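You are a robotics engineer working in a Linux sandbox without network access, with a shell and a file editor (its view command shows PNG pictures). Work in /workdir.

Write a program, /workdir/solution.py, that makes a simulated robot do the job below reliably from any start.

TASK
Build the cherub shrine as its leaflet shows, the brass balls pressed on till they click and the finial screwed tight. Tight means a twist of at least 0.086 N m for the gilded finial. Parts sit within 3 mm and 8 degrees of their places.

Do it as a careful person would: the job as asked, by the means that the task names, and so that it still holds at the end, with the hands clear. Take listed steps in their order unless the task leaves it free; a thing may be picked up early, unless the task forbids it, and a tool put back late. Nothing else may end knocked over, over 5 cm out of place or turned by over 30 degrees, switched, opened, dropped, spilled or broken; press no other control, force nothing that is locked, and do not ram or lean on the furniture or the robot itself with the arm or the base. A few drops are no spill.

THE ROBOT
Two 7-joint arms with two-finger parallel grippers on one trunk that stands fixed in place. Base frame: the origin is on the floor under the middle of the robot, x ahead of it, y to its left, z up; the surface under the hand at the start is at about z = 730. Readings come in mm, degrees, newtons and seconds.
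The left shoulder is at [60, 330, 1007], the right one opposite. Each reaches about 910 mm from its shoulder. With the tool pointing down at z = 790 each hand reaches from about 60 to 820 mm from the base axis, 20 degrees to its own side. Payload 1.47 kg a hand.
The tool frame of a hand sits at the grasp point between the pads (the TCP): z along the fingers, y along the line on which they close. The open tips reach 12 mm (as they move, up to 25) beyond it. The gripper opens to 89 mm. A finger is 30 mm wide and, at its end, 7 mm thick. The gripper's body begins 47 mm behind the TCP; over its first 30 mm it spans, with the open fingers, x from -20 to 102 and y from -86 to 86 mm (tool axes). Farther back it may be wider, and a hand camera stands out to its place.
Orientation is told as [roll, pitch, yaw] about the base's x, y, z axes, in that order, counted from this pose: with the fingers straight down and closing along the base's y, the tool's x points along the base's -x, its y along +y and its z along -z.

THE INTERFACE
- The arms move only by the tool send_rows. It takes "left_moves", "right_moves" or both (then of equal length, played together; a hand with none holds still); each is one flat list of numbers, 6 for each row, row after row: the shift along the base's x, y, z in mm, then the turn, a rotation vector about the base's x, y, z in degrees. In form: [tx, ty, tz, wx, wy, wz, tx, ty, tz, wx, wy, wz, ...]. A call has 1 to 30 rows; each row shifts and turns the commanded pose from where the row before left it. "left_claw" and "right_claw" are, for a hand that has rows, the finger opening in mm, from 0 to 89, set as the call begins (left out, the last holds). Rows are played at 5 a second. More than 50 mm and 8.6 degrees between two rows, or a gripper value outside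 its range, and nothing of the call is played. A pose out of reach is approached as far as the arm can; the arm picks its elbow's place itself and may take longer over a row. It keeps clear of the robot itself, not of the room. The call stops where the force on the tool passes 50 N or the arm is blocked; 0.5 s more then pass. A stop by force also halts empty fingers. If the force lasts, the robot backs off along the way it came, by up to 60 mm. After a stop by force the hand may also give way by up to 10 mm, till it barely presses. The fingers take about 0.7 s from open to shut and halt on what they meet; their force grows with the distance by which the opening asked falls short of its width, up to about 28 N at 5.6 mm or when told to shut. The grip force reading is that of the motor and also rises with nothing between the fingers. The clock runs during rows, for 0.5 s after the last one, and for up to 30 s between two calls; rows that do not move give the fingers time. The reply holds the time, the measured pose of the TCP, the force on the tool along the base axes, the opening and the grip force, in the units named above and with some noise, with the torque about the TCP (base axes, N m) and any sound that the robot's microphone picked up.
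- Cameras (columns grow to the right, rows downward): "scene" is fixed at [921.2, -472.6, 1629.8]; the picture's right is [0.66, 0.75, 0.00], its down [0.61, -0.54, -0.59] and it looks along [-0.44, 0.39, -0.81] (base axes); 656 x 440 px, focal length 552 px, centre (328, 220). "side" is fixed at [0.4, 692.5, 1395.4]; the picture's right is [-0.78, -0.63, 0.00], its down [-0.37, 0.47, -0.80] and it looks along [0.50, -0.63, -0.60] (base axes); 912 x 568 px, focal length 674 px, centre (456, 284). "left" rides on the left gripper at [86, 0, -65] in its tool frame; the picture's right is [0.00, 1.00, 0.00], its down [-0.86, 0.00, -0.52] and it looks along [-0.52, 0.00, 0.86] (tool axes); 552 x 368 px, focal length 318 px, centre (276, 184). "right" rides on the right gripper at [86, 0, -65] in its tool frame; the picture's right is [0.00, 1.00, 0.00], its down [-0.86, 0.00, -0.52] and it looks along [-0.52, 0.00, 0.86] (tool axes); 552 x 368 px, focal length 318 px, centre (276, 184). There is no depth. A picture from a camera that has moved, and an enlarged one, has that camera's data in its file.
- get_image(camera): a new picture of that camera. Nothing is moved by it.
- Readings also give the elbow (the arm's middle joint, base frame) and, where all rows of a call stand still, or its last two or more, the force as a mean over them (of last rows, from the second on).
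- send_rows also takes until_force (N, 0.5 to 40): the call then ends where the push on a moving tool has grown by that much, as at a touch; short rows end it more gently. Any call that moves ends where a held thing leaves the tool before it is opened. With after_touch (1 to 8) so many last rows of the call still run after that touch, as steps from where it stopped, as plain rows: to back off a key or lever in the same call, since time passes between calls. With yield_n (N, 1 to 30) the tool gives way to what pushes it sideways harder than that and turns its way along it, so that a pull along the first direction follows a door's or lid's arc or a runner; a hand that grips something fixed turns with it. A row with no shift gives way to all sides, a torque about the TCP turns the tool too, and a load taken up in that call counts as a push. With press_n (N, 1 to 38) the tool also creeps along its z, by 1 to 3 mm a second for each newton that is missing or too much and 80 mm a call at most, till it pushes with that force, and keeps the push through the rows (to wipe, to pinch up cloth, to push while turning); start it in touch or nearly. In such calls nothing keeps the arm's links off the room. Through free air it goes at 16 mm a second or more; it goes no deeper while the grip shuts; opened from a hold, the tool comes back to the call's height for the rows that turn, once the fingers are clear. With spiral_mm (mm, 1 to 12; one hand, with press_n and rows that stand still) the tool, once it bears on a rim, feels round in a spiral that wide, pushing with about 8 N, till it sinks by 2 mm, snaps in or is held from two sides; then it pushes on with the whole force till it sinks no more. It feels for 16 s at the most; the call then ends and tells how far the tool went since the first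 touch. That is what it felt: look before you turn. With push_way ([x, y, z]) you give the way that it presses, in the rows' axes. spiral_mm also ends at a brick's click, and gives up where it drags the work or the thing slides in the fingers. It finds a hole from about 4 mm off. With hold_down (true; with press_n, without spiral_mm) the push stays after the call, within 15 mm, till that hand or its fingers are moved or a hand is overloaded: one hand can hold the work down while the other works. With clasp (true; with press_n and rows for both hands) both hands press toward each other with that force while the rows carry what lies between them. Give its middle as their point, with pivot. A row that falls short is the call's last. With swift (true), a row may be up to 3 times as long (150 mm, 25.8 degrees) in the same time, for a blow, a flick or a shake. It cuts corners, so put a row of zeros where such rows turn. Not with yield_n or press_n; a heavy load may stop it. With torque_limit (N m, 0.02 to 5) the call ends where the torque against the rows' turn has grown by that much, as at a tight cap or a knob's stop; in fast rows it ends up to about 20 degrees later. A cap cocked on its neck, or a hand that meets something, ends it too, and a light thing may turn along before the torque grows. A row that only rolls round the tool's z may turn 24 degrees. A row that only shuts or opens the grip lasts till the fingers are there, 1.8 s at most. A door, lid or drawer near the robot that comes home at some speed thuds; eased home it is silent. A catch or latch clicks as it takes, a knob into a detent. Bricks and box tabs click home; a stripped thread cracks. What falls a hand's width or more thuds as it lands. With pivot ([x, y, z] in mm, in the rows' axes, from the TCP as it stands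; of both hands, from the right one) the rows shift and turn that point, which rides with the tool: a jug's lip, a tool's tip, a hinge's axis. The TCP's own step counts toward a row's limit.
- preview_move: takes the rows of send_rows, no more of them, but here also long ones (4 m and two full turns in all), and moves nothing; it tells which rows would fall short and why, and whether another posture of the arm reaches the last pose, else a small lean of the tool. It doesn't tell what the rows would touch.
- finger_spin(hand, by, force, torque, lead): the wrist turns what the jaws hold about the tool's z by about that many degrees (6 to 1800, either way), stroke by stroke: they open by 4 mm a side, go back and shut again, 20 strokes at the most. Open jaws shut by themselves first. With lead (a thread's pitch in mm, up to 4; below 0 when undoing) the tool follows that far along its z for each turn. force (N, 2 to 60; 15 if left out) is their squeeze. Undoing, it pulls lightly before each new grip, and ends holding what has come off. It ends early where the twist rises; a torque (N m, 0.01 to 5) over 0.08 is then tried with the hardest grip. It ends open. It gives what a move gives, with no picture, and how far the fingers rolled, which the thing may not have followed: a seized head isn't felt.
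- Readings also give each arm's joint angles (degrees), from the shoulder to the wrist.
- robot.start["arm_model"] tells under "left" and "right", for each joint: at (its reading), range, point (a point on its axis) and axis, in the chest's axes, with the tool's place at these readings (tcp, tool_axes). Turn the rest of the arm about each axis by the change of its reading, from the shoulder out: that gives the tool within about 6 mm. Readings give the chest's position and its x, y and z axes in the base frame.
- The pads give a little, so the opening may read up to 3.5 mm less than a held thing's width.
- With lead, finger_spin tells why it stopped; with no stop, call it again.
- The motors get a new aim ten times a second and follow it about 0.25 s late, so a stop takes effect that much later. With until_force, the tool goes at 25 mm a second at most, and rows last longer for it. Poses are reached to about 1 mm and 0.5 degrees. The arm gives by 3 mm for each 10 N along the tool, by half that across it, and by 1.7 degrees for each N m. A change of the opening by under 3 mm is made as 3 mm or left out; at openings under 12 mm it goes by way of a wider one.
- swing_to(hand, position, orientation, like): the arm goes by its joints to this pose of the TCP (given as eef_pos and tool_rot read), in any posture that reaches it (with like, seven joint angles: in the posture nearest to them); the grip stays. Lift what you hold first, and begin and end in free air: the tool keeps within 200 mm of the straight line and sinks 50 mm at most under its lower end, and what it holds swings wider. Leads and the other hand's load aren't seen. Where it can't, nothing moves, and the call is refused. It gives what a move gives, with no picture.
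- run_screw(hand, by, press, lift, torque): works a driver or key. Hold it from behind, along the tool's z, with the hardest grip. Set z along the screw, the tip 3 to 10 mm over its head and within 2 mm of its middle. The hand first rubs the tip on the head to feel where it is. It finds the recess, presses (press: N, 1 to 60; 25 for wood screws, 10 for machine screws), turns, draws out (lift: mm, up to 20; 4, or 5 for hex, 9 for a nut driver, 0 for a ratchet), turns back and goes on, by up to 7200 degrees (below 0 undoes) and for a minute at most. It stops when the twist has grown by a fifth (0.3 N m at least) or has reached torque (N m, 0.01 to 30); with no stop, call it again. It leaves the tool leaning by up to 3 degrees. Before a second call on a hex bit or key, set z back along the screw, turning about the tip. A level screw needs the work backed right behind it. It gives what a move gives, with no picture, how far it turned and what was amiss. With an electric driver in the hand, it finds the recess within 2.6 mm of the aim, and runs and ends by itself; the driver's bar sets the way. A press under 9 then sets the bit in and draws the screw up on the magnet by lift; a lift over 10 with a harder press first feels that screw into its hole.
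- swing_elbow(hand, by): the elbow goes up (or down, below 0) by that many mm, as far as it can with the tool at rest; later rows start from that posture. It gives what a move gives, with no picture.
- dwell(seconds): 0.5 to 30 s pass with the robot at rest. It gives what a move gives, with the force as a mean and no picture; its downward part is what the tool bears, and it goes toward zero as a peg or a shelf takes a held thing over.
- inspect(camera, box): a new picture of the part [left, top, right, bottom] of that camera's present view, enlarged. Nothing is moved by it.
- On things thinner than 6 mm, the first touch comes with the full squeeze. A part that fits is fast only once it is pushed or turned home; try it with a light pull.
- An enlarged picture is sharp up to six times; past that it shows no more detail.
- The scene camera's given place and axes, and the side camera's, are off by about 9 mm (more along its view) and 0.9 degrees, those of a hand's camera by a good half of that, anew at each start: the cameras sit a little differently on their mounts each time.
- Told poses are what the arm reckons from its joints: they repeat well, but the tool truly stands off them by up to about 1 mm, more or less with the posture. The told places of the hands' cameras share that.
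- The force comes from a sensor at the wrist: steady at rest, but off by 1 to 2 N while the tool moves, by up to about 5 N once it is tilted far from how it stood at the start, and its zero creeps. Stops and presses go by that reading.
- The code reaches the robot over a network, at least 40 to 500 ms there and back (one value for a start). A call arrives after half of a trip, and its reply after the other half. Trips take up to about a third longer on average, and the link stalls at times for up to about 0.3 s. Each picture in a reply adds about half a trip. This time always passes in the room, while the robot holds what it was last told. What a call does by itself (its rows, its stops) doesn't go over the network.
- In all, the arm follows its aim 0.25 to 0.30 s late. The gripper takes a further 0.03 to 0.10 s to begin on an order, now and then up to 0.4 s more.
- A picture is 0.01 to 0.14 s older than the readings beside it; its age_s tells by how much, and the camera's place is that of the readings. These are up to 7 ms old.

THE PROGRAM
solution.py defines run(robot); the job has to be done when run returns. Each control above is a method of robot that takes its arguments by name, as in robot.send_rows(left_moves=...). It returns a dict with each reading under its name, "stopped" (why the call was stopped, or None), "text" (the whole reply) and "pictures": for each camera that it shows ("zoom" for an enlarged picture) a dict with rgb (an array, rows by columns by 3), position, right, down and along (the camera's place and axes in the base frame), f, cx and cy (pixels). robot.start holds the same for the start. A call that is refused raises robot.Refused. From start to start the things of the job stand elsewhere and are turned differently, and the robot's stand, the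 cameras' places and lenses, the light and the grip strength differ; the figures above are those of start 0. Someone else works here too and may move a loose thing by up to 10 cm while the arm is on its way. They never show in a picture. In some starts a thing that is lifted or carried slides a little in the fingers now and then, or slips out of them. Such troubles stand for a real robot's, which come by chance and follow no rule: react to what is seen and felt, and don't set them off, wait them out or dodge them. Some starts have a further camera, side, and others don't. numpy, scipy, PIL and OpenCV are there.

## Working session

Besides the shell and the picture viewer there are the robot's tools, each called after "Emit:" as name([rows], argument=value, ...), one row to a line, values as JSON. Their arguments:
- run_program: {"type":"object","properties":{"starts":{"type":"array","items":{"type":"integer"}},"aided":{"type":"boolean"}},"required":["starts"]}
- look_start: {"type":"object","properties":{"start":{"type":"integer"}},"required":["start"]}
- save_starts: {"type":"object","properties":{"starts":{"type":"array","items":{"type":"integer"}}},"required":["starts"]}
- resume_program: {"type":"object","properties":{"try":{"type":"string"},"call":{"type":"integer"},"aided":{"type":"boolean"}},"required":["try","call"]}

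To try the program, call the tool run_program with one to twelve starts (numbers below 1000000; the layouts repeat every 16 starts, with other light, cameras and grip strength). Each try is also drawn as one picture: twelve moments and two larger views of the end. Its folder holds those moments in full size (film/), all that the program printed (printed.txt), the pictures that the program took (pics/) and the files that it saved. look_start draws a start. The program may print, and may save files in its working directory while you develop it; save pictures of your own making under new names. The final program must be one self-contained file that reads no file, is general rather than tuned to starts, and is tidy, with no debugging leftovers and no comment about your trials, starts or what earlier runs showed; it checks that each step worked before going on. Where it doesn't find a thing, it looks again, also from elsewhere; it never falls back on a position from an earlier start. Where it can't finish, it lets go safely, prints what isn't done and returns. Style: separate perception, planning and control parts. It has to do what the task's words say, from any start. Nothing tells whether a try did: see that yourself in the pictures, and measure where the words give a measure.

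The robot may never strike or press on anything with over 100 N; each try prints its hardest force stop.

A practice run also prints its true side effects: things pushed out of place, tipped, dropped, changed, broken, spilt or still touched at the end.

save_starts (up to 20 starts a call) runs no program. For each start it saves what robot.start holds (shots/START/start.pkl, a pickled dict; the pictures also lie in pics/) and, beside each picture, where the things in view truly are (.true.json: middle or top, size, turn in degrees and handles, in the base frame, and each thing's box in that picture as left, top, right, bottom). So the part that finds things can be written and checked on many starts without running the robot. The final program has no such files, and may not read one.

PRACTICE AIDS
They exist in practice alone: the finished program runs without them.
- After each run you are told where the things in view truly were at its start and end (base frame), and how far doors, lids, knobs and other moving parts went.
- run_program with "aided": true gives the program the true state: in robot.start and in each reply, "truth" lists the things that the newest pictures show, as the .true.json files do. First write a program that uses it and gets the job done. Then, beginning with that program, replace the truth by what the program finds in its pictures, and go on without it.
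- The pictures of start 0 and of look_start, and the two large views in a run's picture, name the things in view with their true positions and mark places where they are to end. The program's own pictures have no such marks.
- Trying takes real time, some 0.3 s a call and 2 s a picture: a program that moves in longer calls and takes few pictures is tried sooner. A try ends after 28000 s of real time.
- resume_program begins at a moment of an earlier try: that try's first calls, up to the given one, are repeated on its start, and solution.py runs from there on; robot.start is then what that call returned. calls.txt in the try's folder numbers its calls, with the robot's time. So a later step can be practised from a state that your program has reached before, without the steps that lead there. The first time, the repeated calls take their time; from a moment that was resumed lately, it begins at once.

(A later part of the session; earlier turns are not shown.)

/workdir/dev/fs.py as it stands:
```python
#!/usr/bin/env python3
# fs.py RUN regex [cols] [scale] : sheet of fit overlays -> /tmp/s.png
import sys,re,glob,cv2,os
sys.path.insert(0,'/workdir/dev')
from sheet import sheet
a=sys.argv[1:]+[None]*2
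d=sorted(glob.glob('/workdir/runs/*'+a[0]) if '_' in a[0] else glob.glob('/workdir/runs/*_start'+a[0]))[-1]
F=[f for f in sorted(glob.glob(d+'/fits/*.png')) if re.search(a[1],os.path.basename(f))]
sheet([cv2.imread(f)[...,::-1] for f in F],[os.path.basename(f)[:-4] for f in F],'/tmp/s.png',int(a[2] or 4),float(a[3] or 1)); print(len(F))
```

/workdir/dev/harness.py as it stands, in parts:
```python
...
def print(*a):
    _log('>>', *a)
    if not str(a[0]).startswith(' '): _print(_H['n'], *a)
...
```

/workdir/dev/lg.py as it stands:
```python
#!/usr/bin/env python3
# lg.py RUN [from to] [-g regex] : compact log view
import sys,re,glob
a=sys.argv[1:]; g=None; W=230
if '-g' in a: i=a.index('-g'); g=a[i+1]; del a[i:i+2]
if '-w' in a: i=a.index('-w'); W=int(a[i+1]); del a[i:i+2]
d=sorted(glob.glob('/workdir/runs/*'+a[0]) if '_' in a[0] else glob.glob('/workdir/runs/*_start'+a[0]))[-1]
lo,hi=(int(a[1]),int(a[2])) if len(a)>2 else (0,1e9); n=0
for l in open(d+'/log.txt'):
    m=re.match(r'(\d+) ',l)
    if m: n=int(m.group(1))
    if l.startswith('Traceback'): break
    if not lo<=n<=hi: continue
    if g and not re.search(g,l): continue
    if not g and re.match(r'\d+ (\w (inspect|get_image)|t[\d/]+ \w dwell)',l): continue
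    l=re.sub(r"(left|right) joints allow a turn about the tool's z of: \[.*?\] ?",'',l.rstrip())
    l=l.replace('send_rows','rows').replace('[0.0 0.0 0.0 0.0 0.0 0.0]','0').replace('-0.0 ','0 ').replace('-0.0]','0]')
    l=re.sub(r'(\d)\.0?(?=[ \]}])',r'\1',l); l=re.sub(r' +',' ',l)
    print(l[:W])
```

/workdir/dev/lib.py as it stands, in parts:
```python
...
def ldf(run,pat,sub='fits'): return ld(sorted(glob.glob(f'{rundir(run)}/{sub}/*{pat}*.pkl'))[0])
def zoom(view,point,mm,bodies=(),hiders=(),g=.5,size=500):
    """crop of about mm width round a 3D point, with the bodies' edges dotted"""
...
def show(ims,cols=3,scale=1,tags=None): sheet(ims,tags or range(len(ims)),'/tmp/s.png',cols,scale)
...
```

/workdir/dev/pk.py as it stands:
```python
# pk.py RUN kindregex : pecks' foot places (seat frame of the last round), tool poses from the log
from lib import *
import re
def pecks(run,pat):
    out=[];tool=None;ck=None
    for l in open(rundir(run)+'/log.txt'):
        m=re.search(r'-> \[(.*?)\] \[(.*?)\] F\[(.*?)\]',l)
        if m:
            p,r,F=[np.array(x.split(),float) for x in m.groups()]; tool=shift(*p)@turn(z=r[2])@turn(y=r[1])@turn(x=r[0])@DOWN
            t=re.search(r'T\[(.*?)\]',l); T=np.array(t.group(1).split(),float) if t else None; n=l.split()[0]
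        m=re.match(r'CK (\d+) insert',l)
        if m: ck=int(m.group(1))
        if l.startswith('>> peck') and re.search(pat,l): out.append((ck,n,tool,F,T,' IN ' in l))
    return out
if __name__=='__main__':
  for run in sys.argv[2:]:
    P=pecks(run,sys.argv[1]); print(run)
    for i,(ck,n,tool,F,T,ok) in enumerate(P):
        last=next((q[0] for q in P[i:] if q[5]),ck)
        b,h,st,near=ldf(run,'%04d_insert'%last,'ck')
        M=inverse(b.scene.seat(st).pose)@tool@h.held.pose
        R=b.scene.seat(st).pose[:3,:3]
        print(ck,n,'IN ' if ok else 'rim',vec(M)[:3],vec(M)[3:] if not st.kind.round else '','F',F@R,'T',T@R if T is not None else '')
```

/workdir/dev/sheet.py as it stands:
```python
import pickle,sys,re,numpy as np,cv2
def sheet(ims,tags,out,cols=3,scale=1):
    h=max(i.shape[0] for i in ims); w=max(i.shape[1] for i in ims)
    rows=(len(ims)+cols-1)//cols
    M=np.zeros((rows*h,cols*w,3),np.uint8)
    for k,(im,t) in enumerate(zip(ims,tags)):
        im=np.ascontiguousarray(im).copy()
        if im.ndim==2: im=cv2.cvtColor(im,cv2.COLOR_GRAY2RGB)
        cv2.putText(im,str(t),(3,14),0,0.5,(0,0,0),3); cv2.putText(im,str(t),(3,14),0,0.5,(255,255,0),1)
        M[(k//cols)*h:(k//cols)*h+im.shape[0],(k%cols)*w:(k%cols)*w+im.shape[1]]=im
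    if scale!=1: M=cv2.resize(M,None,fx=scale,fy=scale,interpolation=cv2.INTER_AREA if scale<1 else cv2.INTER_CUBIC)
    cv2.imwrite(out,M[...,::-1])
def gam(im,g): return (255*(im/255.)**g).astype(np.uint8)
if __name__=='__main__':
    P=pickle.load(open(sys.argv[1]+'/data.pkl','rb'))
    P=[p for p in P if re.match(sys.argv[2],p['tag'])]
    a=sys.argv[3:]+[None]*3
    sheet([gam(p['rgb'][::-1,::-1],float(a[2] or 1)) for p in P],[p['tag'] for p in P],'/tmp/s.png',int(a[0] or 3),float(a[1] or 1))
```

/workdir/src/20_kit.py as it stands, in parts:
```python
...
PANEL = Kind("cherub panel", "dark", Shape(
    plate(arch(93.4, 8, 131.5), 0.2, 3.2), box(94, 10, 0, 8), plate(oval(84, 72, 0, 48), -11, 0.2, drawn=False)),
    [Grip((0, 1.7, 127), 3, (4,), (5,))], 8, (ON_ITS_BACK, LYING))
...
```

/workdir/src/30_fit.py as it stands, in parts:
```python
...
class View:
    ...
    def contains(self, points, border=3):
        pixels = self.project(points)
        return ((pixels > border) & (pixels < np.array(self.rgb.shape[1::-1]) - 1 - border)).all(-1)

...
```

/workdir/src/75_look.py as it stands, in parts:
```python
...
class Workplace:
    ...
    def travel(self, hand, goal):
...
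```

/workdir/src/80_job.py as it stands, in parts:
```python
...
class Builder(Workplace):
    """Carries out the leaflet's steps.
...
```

View /tmp/s.png

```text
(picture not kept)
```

```bash
cd /workdir/dev
python3 lg.py 027_start43 325 430 -w 170 -g 'FIT|>>|MOVE|claw'; python3 pk.py panel 027_start43 | head -22; python3 fs.py 027_start43 '03[45].*(panel|deck|case)' 4
```

```text
 FIT 0325_112_fit_held_case sup 0.44 ext 398 moved [ 1.11 -1.49 0.04 2.13 0.68 -0.44]
 FIT 0325_113_fit_held_case sup 0.44 ext 395 moved [ 0.51 -2.1 0.02 2.68 -0.03 0.02]
 FIT 0325_114_fit_held_case sup 0.45 ext 407 moved [ 0.62 -2.04 0.55 2.4 0.6 0.03]
 FIT 0325_115_fit_held_case sup 0.48 ext 400 moved [-0.39 -0.48 -0.03 0.5 -0.56 0.33]
 FIT 0326_116_follow_host_deck sup 0.56 ext 2023 moved [ 0.32 -0.42 0 -0 0 -0.15]
 FIT 0326_117_follow_host_deck sup 0.56 ext 2023 moved [ 0.35 -0.46 0 -0 0 -0.12]
 FIT 0331_118_fit_held_case sup 0.54 ext 337 moved [-0.03 -0.06 0.03 0.37 -0.01 -0.11]
 FIT 0331_119_follow_host_deck sup 0.58 ext 2271 moved [-0.21 -0.01 0 -0 0 -0.03]
>> peck timer case rim [ -0.07 -0.4 -10 0.04 -0.11 0.18]
>> peck timer case IN [-0.67 -0.3 -1 -0.16 0.1 -0.12]
341 t515/901 l rows {moves: 2x0 claw: 61} -> [502.7 99.7 914.3] [2.6 -0.5 -90.4] F[0.2 -0.2 0.1] g60.8
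 FIT 0343_120_glance_at_case sup 0.55 ext 656 moved [ 0.4 -0.3 -0 -0 0 -0.57]
MOVE right cherub panel [566, -200, 807] up1 s0.63 -> [466 99 865] cost 0 w 3 lean 0 0.0
347 t526/909 r rows {moves: 2x0 claw: 14} -> [571.1 -200.4 958.7] [0 -0.1 -90.3] F[-0.2 -0.6 -0.6] g14.0
 FIT 0348_121_pick_panel sup 0.49 ext 282 moved [ 1.9 1.42 -0.02 -0 -0 0.15]
 FIT 0348_122_pick_panel sup 0.16 ext 246 moved [ 2.03 0.06 -0 -0 0 1.41]
351 t533/916 r rows {moves: 2x0 claw: 0} -> [573.3 -199.9 889] [0.3 0.3 -90.3] F[-0.3 -0.1 -0.3] g2.3
 FIT 0356_123_follow_host_plinth sup 0.54 ext 1349 moved [ 0.35 -0.43 -0 0 -0 -0.15]
 FIT 0356_124_follow_host_plinth sup 0.54 ext 1349 moved [ 0.4 -0.69 -0 0 -0 -0.16]
 FIT 0357_125_fit_held_panel sup 0.54 ext 219 moved [-0.39 -0.73 -0.03 0.42 -0.83 0.07]
 FIT 0357_126_fit_held_panel sup 0.60 ext 218 moved [ 7.87 -0.76 -0.66 0.38 -9.1 -0.01]
 FIT 0357_127_fit_held_panel sup 0.61 ext 223 moved [ 4.76 -0.69 4.72 0.41 -7.16 -0.07]
 FIT 0357_128_fit_held_panel sup 0.65 ext 202 moved [ 0.45 -0.03 2.08 0.01 -0.8 0.02]
 FIT 0358_129_follow_host_deck sup 0.60 ext 1444 moved [ 0.9 0.4 0 -0 0 -0.1]
 FIT 0358_130_follow_host_deck sup 0.60 ext 1457 moved [ 0.94 0.41 0 -0 0 -0.11]
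 FIT 0362_131_fit_held_panel sup 0.51 ext 201 moved [ 0.1 0.35 -0.02 0.14 0.04 -0.65]
 FIT 0362_132_follow_host_deck sup 0.55 ext 1759 moved [-0.03 0.15 0 -0 0 -0 ]
>> peck cherub panel rim [ -0.2 0.03 -13.04 -0.03 0.08 0.16]
>> peck cherub panel rim [ 0.1 -0.57 -4.34 0.36 -0.12 0.13]
>> peck cherub panel rim [-0.1 -1.17 -4.44 -0.03 0.08 0.16]
>> peck cherub panel rim [ 0.8 0.13 -4.34 0.07 0.18 0.07]
>> peck cherub panel rim [-1.3 0.63 -4.54 -0.04 -0.22 0.11]
>> Step 11: the cherub panel doesn't go into its seat.
 FIT 0390_133_follow_host_plinth sup 0.54 ext 1351 moved [-0.29 -0.1 -0 -0 -0 -0.05]
 FIT 0390_134_follow_host_plinth sup 0.54 ext 1357 moved [-0.32 -0.13 -0 -0 -0 -0.05]
 FIT 0391_135_fit_held_panel sup 0.63 ext 187 moved [-0.32 -0.29 0.09 -0.04 -0.55 0.4 ]
 FIT 0391_136_fit_held_panel sup 0.62 ext 177 moved [ 1.3 -0.31 0.29 -0.06 -2.07 0.38]
 FIT 0391_137_fit_held_panel sup 0.67 ext 180 moved [ 0.89 -0.3 3.97 -0.06 -2.35 0.37]
 FIT 0391_138_fit_held_panel sup 0.67 ext 176 moved [-0.6 -0.04 1.53 -0.02 0.23 0.15]
 FIT 0392_139_follow_host_deck sup 0.59 ext 1602 moved [-0.14 -0.69 0 -0 0 0.24]
 FIT 0392_140_follow_host_deck sup 0.59 ext 1605 moved [-0.14 -0.73 0 -0 0 0.25]
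 FIT 0396_141_fit_held_panel sup 0.50 ext 199 moved [ 0.12 0.25 -0.02 0.1 0.06 -0.43]
 FIT 0396_142_follow_host_deck sup 0.56 ext 1798 moved [ 0.01 0.12 0 -0 0 -0.01]
>> peck cherub panel rim [-0.22 -0.36 -5.02 -0.04 -0.07 -0.11]
>> peck cherub panel rim [-0.52 0.04 -4.62 0.06 -0.07 0.39]
>> peck cherub panel rim [-0.32 -2.36 -4.82 0.06 -0.07 -0.11]
>> peck cherub panel rim [ 0.28 1.94 -7.52 0.26 -0.07 0.09]
>> peck cherub panel rim [-1.62 -1.16 -5.22 -0.14 0.03 0.11]
>> Step 11: the cherub panel doesn't go into its seat.
027_start43
362 367 rim [-0.06  0.46 16.05] [ 0.08  0.03 -0.16] F [ 0.8 -1.  -1.1] T [ 0.16  0.12 -0.02]
362 370 rim [ 0.34 -0.36  7.21] [-0.12 -0.36 -0.13] F [ 0.7 -0.8 -0.4] T [ 0.13  0.14 -0.01]
362 374 rim [-1.26  0.36  7.45] [ 0.08  0.03 -0.16] F [ 1.  -1.1 -0.5] T [ 0.16  0.15 -0.01]
362 381 rim [ 0.3  -0.32  7.32] [ 0.18 -0.07 -0.07] F [ 0.7 -1.  -0.4] T [ 0.17  0.12 -0.01]
362 385 rim [0.53 0.8  7.56] [-0.22  0.04 -0.11] F [-0.7 -1.1 -0.5] T [ 0.14  0.32 -0.  ]
396 400 rim [-0.47  0.01  8.04] [-0.07  0.04  0.11] F [ 0.9 -0.9 -0.6] T [ 0.15  0.14 -0.01]
396 405 rim [0.17 0.5  7.6 ] [-0.07 -0.06 -0.39] F [ 0.9 -0.7 -0.1] T [ 0.13  0.11 -0.01]
396 409 rim [-2.21  0.1   7.8 ] [-0.07 -0.06  0.11] F [ 0.6 -0.4 -0.3] T [ 0.08  0.07 -0.  ]
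396 419 rim [ 2.59 -0.42 10.43] [-0.07 -0.26 -0.09] F [-0.8 -1.  -1.7] T [ 0.1   0.42 -0.01]
396 426 rim [-1.52  1.74  8.28] [ 0.03  0.14 -0.11] F [ 1.2 -0.6 -0.5] T [ 0.1   0.19 -0.01]
437 441 rim [ 0.15 -0.01  9.29] [ 0.02 -0.12  0.04] F [ 1.2 -0.7 -0.4] T [ 0.15  0.18 -0.01]
437 446 rim [0.05 0.5  9.29] [ 0.12 -0.12  0.12] F [ 0.9 -0.9 -0.6] T [ 0.2   0.15 -0.02]
437 454 rim [-1.15 -0.9   9.58] [0.03 0.08 0.04] F [ 1.3 -0.9 -0.9] T [ 0.18  0.17 -0.01]
437 464 rim [ 3.34 -0.11  9.79] [-0.17 -0.12  0.08] F [-0.9 -0.8 -1.1] T [ 0.14  0.44 -0.  ]
437 472 rim [-4.44  1.68 10.07] [0.32 0.27 0.18] F [ 1.3 -1.1 -0.6] T [ 0.17  0.19 -0.01]
483 486 rim [-0.24  0.07  9.76] [-0.07 -0.02 -0.25] F [ 0.7 -0.6 -0.3] T [ 0.16  0.08 -0.01]
483 489 rim [-0.13 -0.07  9.66] [-0.07 -0.02  0.25] F [ 0.6 -0.9 -1. ] T [ 0.18  0.14 -0.02]
483 494 rim [ 0.97 -1.36 10.05] [ 0.04  0.18 -0.27] F [ 0.1 -0.6 -0.2] T [ 0.17  0.25 -0.01]
483 500 rim [0.81 1.51 9.72] [-0.17 -0.11 -0.23] F [ 0.8 -1.2 -0.3] T [ 0.2   0.19 -0.03]
483 503 rim [-3.59 -0.24  9.91] [-0.07 -0.12 -0.25] F [ 0.6 -0.7 -0.4] T [ 0.16  0.06 -0.02]
514 523 rim [-0.04 -0.89  9.85] [-0.14 -0.27  0.39] F [ 0.9 -0.7 -0.1] T [ 0.13  0.16 -0.01]
9
```

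View /tmp/s.png

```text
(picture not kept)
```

```bash
cd /workdir/dev
python3 lg.py 027_start45 340 545 -w 150 -g 'FIT|>>|MOVE|claw|heard' | grep -v plinth | cut -c1-130; python3 fs.py 027_start45 '03[5-9].*(wing|case)' 4
```

```text
>> peck cherub panel rim [ 0.31 0.4 -4.06 -0.2 0.16 0.11]
>> peck cherub panel IN [-0.59 -0.5 1.14 0.11 -0.23 0.01]
345 t567/938 r rows {moves: 2x0 claw: 14} -> [538.2 25.8 946.5] [0.1 0.1 -178.2] F[-0.2 0.2 0.3] g14.1
 FIT 0347_127_glance_at_panel sup 0.39 ext 297 moved [ 0.59 -0.26 -0 -0 -0 0.74]
 FIT 0356_130_follow_host_deck sup 0.44 ext 2387 moved [-0.04 -1.21 0 -0 0 0.15]
 FIT 0356_131_follow_host_deck sup 0.44 ext 2391 moved [-0.04 -1.27 0 -0 0 0.16]
 FIT 0356_132_examine_panel sup 0.49 ext 726 moved [-0.2 -0.37 -0.35 -0.73 0.65 -0.48]
 FIT 0356_133_examine_panel sup 0.45 ext 704 moved [-0.3 1.71 -4.26 -2.53 0.43 -1.03]
 FIT 0356_134_examine_panel sup 0.45 ext 712 moved [-0.28 1.8 -8.15 -2.4 0.53 -1.11]
 FIT 0356_135_examine_panel sup 0.45 ext 742 moved [-0.4 1.04 -8.53 0.03 0.92 -2.36]
MOVE left wing [541, -120, 775] up1 s0.64 -> [621 64 914] cost 0.3 w 5.6 lean 3 0.0
361 t592/957 l rows {moves: 2x0 claw: 16.6} -> [539 -110.4 862] [-0.9 -2.9 90.6] F[0.3 0.3 0] g16.8
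 FIT 0362_136_pick_wing sup 0.65 ext 175 moved [-0.66 -1.56 0.39 1.05 -0.19 0.24]
 FIT 0362_137_pick_wing sup 0.42 ext 206 moved [-0.06 -0.56 0.1 0.12 -2.42 0.23]
365 t599/964 l rows {moves: 2x0 claw: 0} -> [539.9 -109 792.1] [-0.9 -4 90.6] F[-0.9 0.2 0] g6.0
 FIT 0371_140_fit_held_wing sup 0.46 ext 99 moved [-1.6 0.91 -0 0.23 0.01 0.18]
 FIT 0371_141_fit_held_wing sup 0.55 ext 118 moved [ 5.44 0.76 0.02 0.05 -0.07 0.28]
 FIT 0371_142_fit_held_wing sup 0.60 ext 114 moved [ 3.89 0.63 2.44 -0.15 0.01 0.12]
 FIT 0371_143_fit_held_wing sup 0.61 ext 118 moved [-0.04 0.03 0.07 -0.01 0.05 -0.05]
 FIT 0372_144_follow_host_case sup 0.64 ext 474 moved [ 0.91 0.06 -0 0 0 0.01]
 FIT 0372_145_follow_host_case sup 0.65 ext 490 moved [ 0.95 0.06 -0 0 0 0.02]
 FIT 0375_146_fit_held_wing sup 0.60 ext 92 moved [ 0.12 -0.06 0.08 0.06 -0.21 -0.31]
 FIT 0375_147_follow_host_case sup 0.68 ext 627 moved [ 0.04 -0.05 -0 0 0 0 ]
>> peck wing rim [ -0.69 -0.2 -19.15 -0.13 0.42 0.02]
>> peck wing rim [ -3.99 -0.3 -19.15 0.19 -0.07 0.02]
>> peck wing rim [ -4.69 0.3 -19.05 -0.21 -0.28 0.02]
>> peck wing rim [ -3.19 -0.5 -19.25 0.08 0.13 0.02]
>> peck wing rim [ -3.39 1 -19.05 0.18 0.13 -0.07]
>> peck wing rim [ -4.99 -0.1 -19.05 0.09 0.03 0.02]
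>> peck wing rim [ -1.89 -0.5 -19.05 0.09 -0.27 0.12]
>> peck wing rim [ -3.49 1.1 -18.85 0.09 -0.27 0.12]
>> peck wing rim [ -4.09 -0.5 -19.05 -0.12 0.12 0.12]
>> Step 12: the wing doesn't go into its seat.
 FIT 0427_150_fit_held_wing sup 0.52 ext 112 moved [-0.67 0.03 0.05 0.13 -0.12 -0.26]
 FIT 0427_151_fit_held_wing sup 0.50 ext 124 moved [ 5.02 0 -0.01 -0.09 0.03 0.01]
 FIT 0427_152_fit_held_wing sup 0.52 ext 85 moved [ 6.87 0.29 -3.5 0.62 -0.03 -0.23]
 FIT 0427_153_fit_held_wing sup 0.48 ext 83 moved [-1.34 -0.1 0.82 0.16 -0.14 -0.4 ]
 FIT 0428_154_follow_host_case sup 0.66 ext 432 moved [ 0.42 0.01 -0 0 0 0.21]
 FIT 0428_155_follow_host_case sup 0.67 ext 438 moved [ 0.46 0.01 -0 0 0 0.22]
 FIT 0431_156_fit_held_wing sup 0.61 ext 86 moved [ 0.3 -0.11 0.11 0.29 -0.27 -0.25]
 FIT 0431_157_follow_host_case sup 0.70 ext 578 moved [-0.03 -0.08 -0 0 0 0.01]
>> peck wing rim [ -1.24 -0.21 -19.32 -0.04 0.33 -0.25]
>> peck wing rim [ -4.34 -0.31 -18.02 0.17 0.04 0.05]
>> peck wing rim [ -2.14 0.49 -19.12 0.36 0.14 0.05]
>> peck wing rim [-5.64 0.49 -5.42 -0.03 -0.17 0.05]
>> peck wing rim [ 1.16 -0.71 -10.62 0.15 0.54 -0.25]
>> peck wing rim [ 0.96 1.19 -10.92 -0.04 0.23 -0.15]
>> peck wing rim [ -1.84 -1.61 -13.52 0.08 -0.37 0.15]
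>> peck wing rim [ 2.06 -0.11 -10.32 0.07 0.03 -0.45]
>> peck wing rim [ -0.74 0.49 -12.32 0.07 -0.27 -0.15]
>> Step 12: the wing doesn't go into its seat.
 FIT 0517_160_fit_held_wing sup 0.56 ext 112 moved [-0.75 0.2 0.01 -0.3 -0.03 -0.03]
 FIT 0517_161_fit_held_wing sup 0.56 ext 113 moved [-0.78 0.19 0.02 -0.29 -0.06 -0.05]
 FIT 0517_162_fit_held_wing sup 0.57 ext 112 moved [-2.23 0.06 2.59 -0.49 0.01 -0.09]
 FIT 0517_163_fit_held_wing sup 0.59 ext 111 moved [-0.1 0.02 0.12 -0.12 -0 0.05]
 FIT 0518_164_follow_host_case sup 0.14 ext 437 moved [ 0.71 0.84 0 -0 -0 0.93]
 FIT 0518_165_follow_host_case sup 0.26 ext 469 moved [ 0.97 0.12 0 -0 -0 4.18]
 FIT 0521_166_fit_held_wing sup 0.59 ext 86 moved [-0.05 -0.13 0.07 0.27 -0.18 -0.24]
 FIT 0521_167_follow_host_case sup 0.13 ext 555 moved [-0.23 1.02 0 -0 0 0.22]
>> peck wing IN [0.06 0.43 0.5 0.1 0.12 0.15]
531 t802/1612 l rows {moves: 2x0 claw: 16.6} -> [601.8 63.2 929.4] [0.2 0.7 -179] F[0.4 -0.6 -0.1] g16.8
 FIT 0533_168_glance_at_wing sup 0.16 ext 182 moved [ 0.7 1.84 -0 0 0 -1.24]
 FIT 0542_171_follow_host_case sup 0.12 ext 1433 moved [ 0.77 -1.17 0 0 -0 2.14]
 FIT 0542_172_follow_host_case sup 0.11 ext 1323 moved [ 1.4 -5.99 -0 0 0 1.6 ]
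 FIT 0542_173_examine_wing sup 0.08 ext 650 moved [ 0.16 -1.99 -1.65 0.89 1.16 -1.77]
 FIT 0542_174_examine_wing sup 0.08 ext 718 moved [ 2.57 -0.31 -11.62 2.69 -4.24 2.85]
 FIT 0542_175_examine_wing sup 0.08 ext 788 moved [ 1.85 0.74 5.23 -4.42 -4.03 1.35]
 FIT 0542_176_examine_wing sup 0.07 ext 803 moved [ 0.85 -1.13 -5.73 -3.05 -5.33 5.12]
>> Step 12: the wing isn't in its seat.
10
```

View /tmp/s.png

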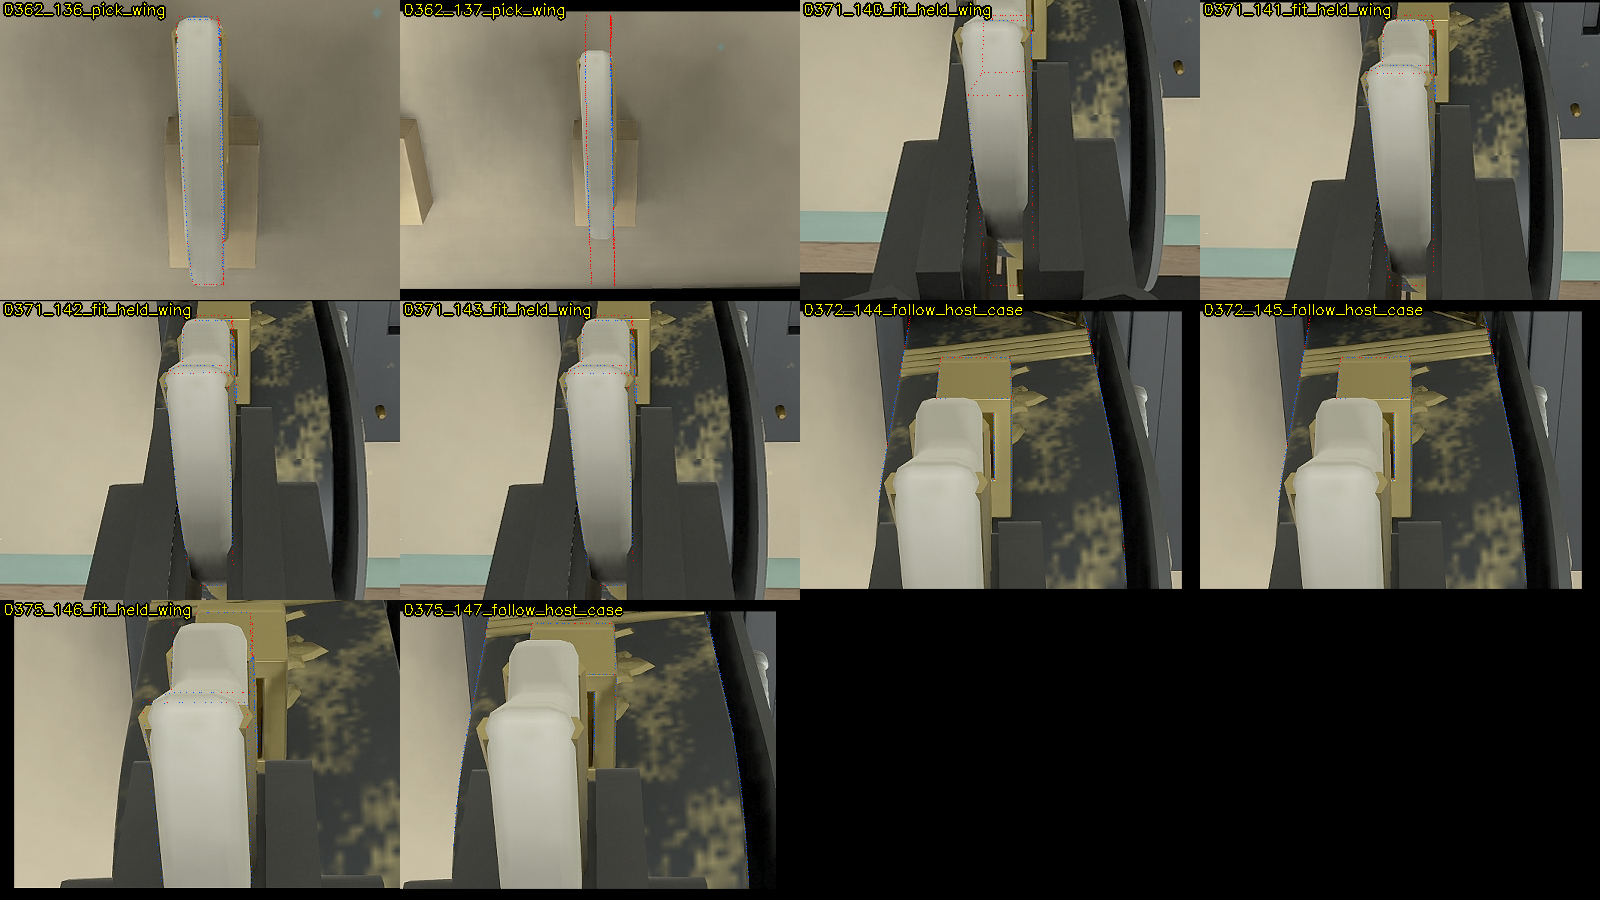

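```bash
cd /workdir/dev
python3 lg.py 027_start47 60 140 -w 420 -g '>> S|MOVE|heard|STOCK|left the' | head -12;  grep -h -B2 "left the tool" ../runs/0[12]*/log.txt | grep -v FIT| cut -c1-110; python3 lg.py 027_start47 -w 2000 -g STOCK | grep -o "finial \[[^;]*" | uniq -c | head
```

```text
STOCK 18.3s {} plinth [487, -59, 777] up1 s0.79; cherub panel [668, -348, 808] up1 s0.73; medallion [591, -338, 764] up1 s0.70; wing [591, -220, 775] up1 s0.65; wing [661, -220, 775] up1 s0.70; deck [531, 176, 757] up1 s0.71; timer case [684, 277, 816] up1 s0.63; candle [507, -449, 737] up0 s0.73; ball [574, -283, 751] up1 s0.84; ball [469, -179, 751] up1 s0.86; ball [705, -279, 751] up1 s0.81; leg [551, 365, 740] up
MOVE left leg [435, 237, 757] up1 s0.63 -> [ 557 -109 777] cost 0 w 21 lean 0 0.0
75 t83/125 l rows {moves: 7x[0 0 44 0 0 0]} -> [435 236.7 817.1] [-0.3 -0.2 150.2] F[-0.1 -0.2 0.1] g20.8 heard: thud
76 t84/128 l swing_to -> [521.7 123.1 847.8] [0 -0.1 97.5] F[-1.7 -2.6 0.6] g0 T[0.22 -0.17 0.01] stopped (left hand): the held thing left the tool
>> Step 1: the leg slipped out of the fingers.
STOCK 0.6s {'leg': -1} deck [531, 176, 757] up1 s0.71; cog [641, 112, 748] up1 s0.39
STOCK 0.2s {'leg': -1} cup [653, -433, 742] up1 s0.61
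STOCK 0.1s {'leg': -1}
STOCK 1.2s {'leg': -1, 'cup': 1} deck [531, 176, 757] up1 s0.71; cup [507, 157, 753] up-1 s0.45
STOCK 1.7s {'leg': -1, 'cup': 1} cup [406, -262, 753] up1 s0.65
MOVE left leg [551, 365, 740] up0.1 s0.53 -> [ 557 -109 777] cost 21.7 w 21 lean 63 22.0
380 t532/797 r send_rows {moves: 2x[0.0 0.0 0.0 0.0 0.0 0.0] claw: 0.0} -> [550.6 -360.5 758.9] [-0.1 -5.8 -14
381 t534/801 r send_rows {moves: 7x[0.0 0.0 44.0 0.0 0.0 0.0]} -> [550.8 -360.0 803.2] [-0.1 -5.8 -140.3] F[-0
382 t536/806 r swing_to  -> [518.8 -102.4 940.6] [6.2 23.9 -133.2] F[-0.5 1.3 1.2] g0.0 T[-0.14 -0.05 -0.05] h
--
145 t230/436 r send_rows {moves: 7x[0.0 0.0 44.0 0.0 0.0 0.0]} -> [287.5 328.4 817.4] [-0.3 -7.3 150.3] F[-0.1
CK 145 seat leg
146 t232/440 r swing_to  -> [459.6 53.2 870.7] [-0.4 -7.5 -139.8] F[-0.6 0.3 -0.4] g0.0 T[-0.07 -0.06 0.0] sto
--
321 t491/825 r send_rows {until_force: 6 moves: 13x[14.5 2.5 -47.6 -0.0 -0.4 0.0]} -> [391.0 241.5 770.0] [0.0
322 t493/831 r send_rows {moves: 2x[0.0 0.0 0.0 0.0 0.0 0.0] claw: 0.0} -> [392.8 240.5 770.4] [0.0 -15.6 11.9
323 t495/836 r send_rows {moves: 7x[0.0 0.0 44.0 0.0 0.0 0.0]} -> [391.4 241.0 813.3] [-0.1 -15.2 12.0] F[0.0 
--
398 t620/992 l send_rows {moves: 7x[0.0 0.0 44.0 0.0 0.0 0.0]} -> [425.4 246.1 903.4] [-0.4 0.2 -179.9] F[-0.6
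CK 398 seat timer case
399 t622/995 l swing_to  -> [512.5 169.1 938.3] [0.3 -0.2 142.5] F[-1.3 -1.9 -0.9] g0.0 T[0.17 -0.13 -0.01] st
--
414 t649/1023 l send_rows {until_force: 6 moves: 15x[0.5 0.2 -50.4 0.1 -0.1 0.1]} -> [461.5 208.2 858.4] [-0.3
415 t651/1028 l send_rows {moves: 2x[0.0 0.0 0.0 0.0 0.0 0.0] claw: 0.0} -> [461.4 208.3 859.1] [-0.3 0.2 167.
416 t653/1032 l send_rows {moves: 7x[0.0 0.0 44.0 0.0 0.0 0.0]} -> [461.8 208.1 903.4] [-0.3 0.3 167.3] F[-0.1
--
160 t247/467 l send_rows {moves: 7x[0.0 0.0 44.0 0.0 0.0 0.0]} -> [509.4 413.2 826.2] [-0.3 0.3 -176.4] F[0.3 
CK 160 seat deck
161 t249/469 l swing_to  -> [475.8 272.8 925.7] [-1.1 1.1 150.8] F[0.3 -1.3 0.9] g0.0 T[0.13 0.06 0.0] heard: 
--
75 t83/125 l send_rows {moves: 7x[0.0 0.0 44.0 0.0 0.0 0.0]} -> [435.0 236.7 817.1] [-0.3 -0.2 150.2] F[-0.1 -
CK 75 seat leg
76 t84/128 l swing_to  -> [521.7 123.1 847.8] [0.0 -0.1 97.5] F[-1.7 -2.6 0.6] g0.0 T[0.22 -0.17 0.01] stopped
      1 finial [382, 296, 755] up0 s0.47
```

View /workdir/runs/027_start47/film.png

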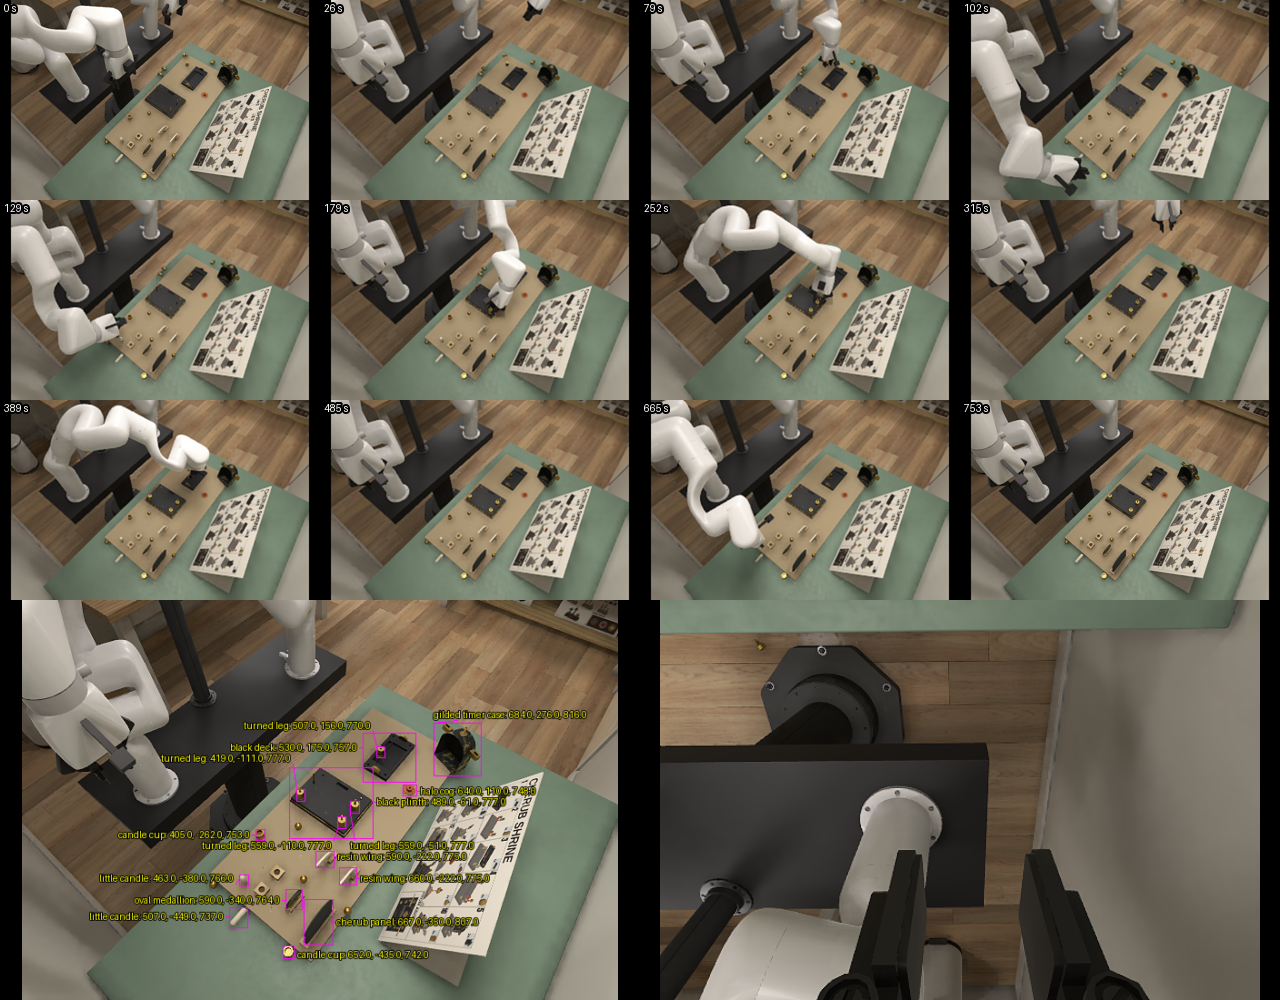

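```bash
cd /workdir/dev
ls ../runs/027_start47/film; python3 lg.py 027_start47 62 76 -w 140; cat > /tmp/x.py <<'E'
from lib import *
sc,V,c,r=ldf('027_start47','stock','ck')
p=np.array([382,296,755.])
ims=[zoom(v,p,120,size=300) for v in V if v.contains(p[None])[0]]
print([i for i,v in enumerate(V) if v.contains(p[None])[0]])
for f in sorted(glob.glob('/workdir/runs/027_start47/film/*'))[:4]:
    im=cv2.imread(f)[...,::-1]; h,w=im.shape[:2]; ims.append(cv2.resize(im[int(.18*h):int(.18*h)+w//5,int(.55*w):int(.55*w)+w//5],(300,300),interpolation=cv2.INTER_CUBIC))
show(ims,4)
E
python3 - < /tmp/x.py
```

```text
00_0s.png
01_26s.png
02_79s.png
03_102s.png
04_129s.png
05_179s.png
06_252s.png
07_315s.png
08_389s.png
09_485s.png
10_665s.png
11_753s.png
62 t49/48 l swing_to -> [453.9 -134.3 1041.9] [0.2 31.1 60] F[-0.1 0.2 -0.3] g14.8
CK 67 stock
STOCK 18.3s {} plinth [487, -59, 777] up1 s0.79; cherub panel [668, -348, 808] up1 s0.73; medallion [591, -338, 764] up1 s0.70; wing [591, -
CK 67 do leg
MOVE left leg [435, 237, 757] up1 s0.63 -> [ 557 -109 777] cost 0 w 21 lean 0 0.0
68 t72/115 l swing_to -> [435.7 237.2 842.1] [-0.1 0.2 149.8] F[-0.4 0.2 -0.2] g14.8
70 t74/116 l rows {moves: 2x0 claw: 32} -> [435.6 236.8 841.9] [-0.1 0.2 150.2] F[-0.1 0 -0.1] g32.0
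 FIT 0071_001_pick_leg sup 0.73 ext 188 moved [-0.32 -1.25 -0.01 -0 0 0.08]
 FIT 0071_002_pick_leg sup 0.76 ext 186 moved [ 0.1 -0.06 0.1 0 0 -0.78]
72 t76/118 l rows {moves: 2x[-0.5 -0.6 -19.8 0 0.2 -0.2]} -> [434.6 236.4 822] [0.3 0 149.7] F[-0.1 0.2 0] g32.0
73 t79/120 l rows {until_force: 6 moves: 14x[0.5 -0.2 -49.9 0.3 -0.2 0.3]} -> [435.6 236.2 772.1] [-0.3 -0.3 150.2] F[0 0.2 0] g32.0
74 t80/122 l rows {moves: 2x0 claw: 0} -> [435.6 236.3 772.3] [-0.3 -0.3 150.2] F[0.1 0.2 0.4] g20.8
75 t83/125 l rows {moves: 7x[0 0 44 0 0 0]} -> [435 236.7 817.1] [-0.3 -0.2 150.2] F[-0.1 -0.2 0.1] g20.8 heard: thud
CK 75 seat leg
76 t84/128 l swing_to -> [521.7 123.1 847.8] [0 -0.1 97.5] F[-1.7 -2.6 0.6] g0 T[0.22 -0.17 0.01] stopped (left hand): the held thing left t
>> Step 1: the leg slipped out of the fingers.
CK 76 recover
[3, 5, 9, 15]
```

View /tmp/s.png

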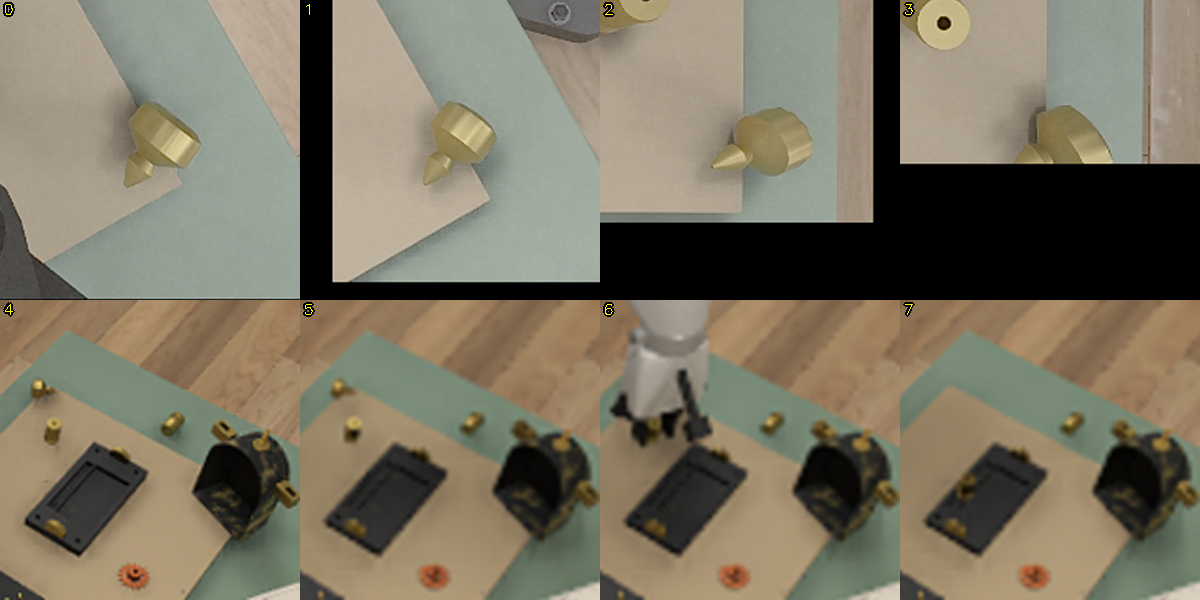

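```bash
cd /workdir; cat > solution.py <<'E'
def run(robot):
    for i in range(24):
        r = robot.dwell(seconds=10)
        if r.get('heard'): print(r['time_s'], r['heard'])
    raise SystemExit('experiment')
E
```

```text
(no output)
```

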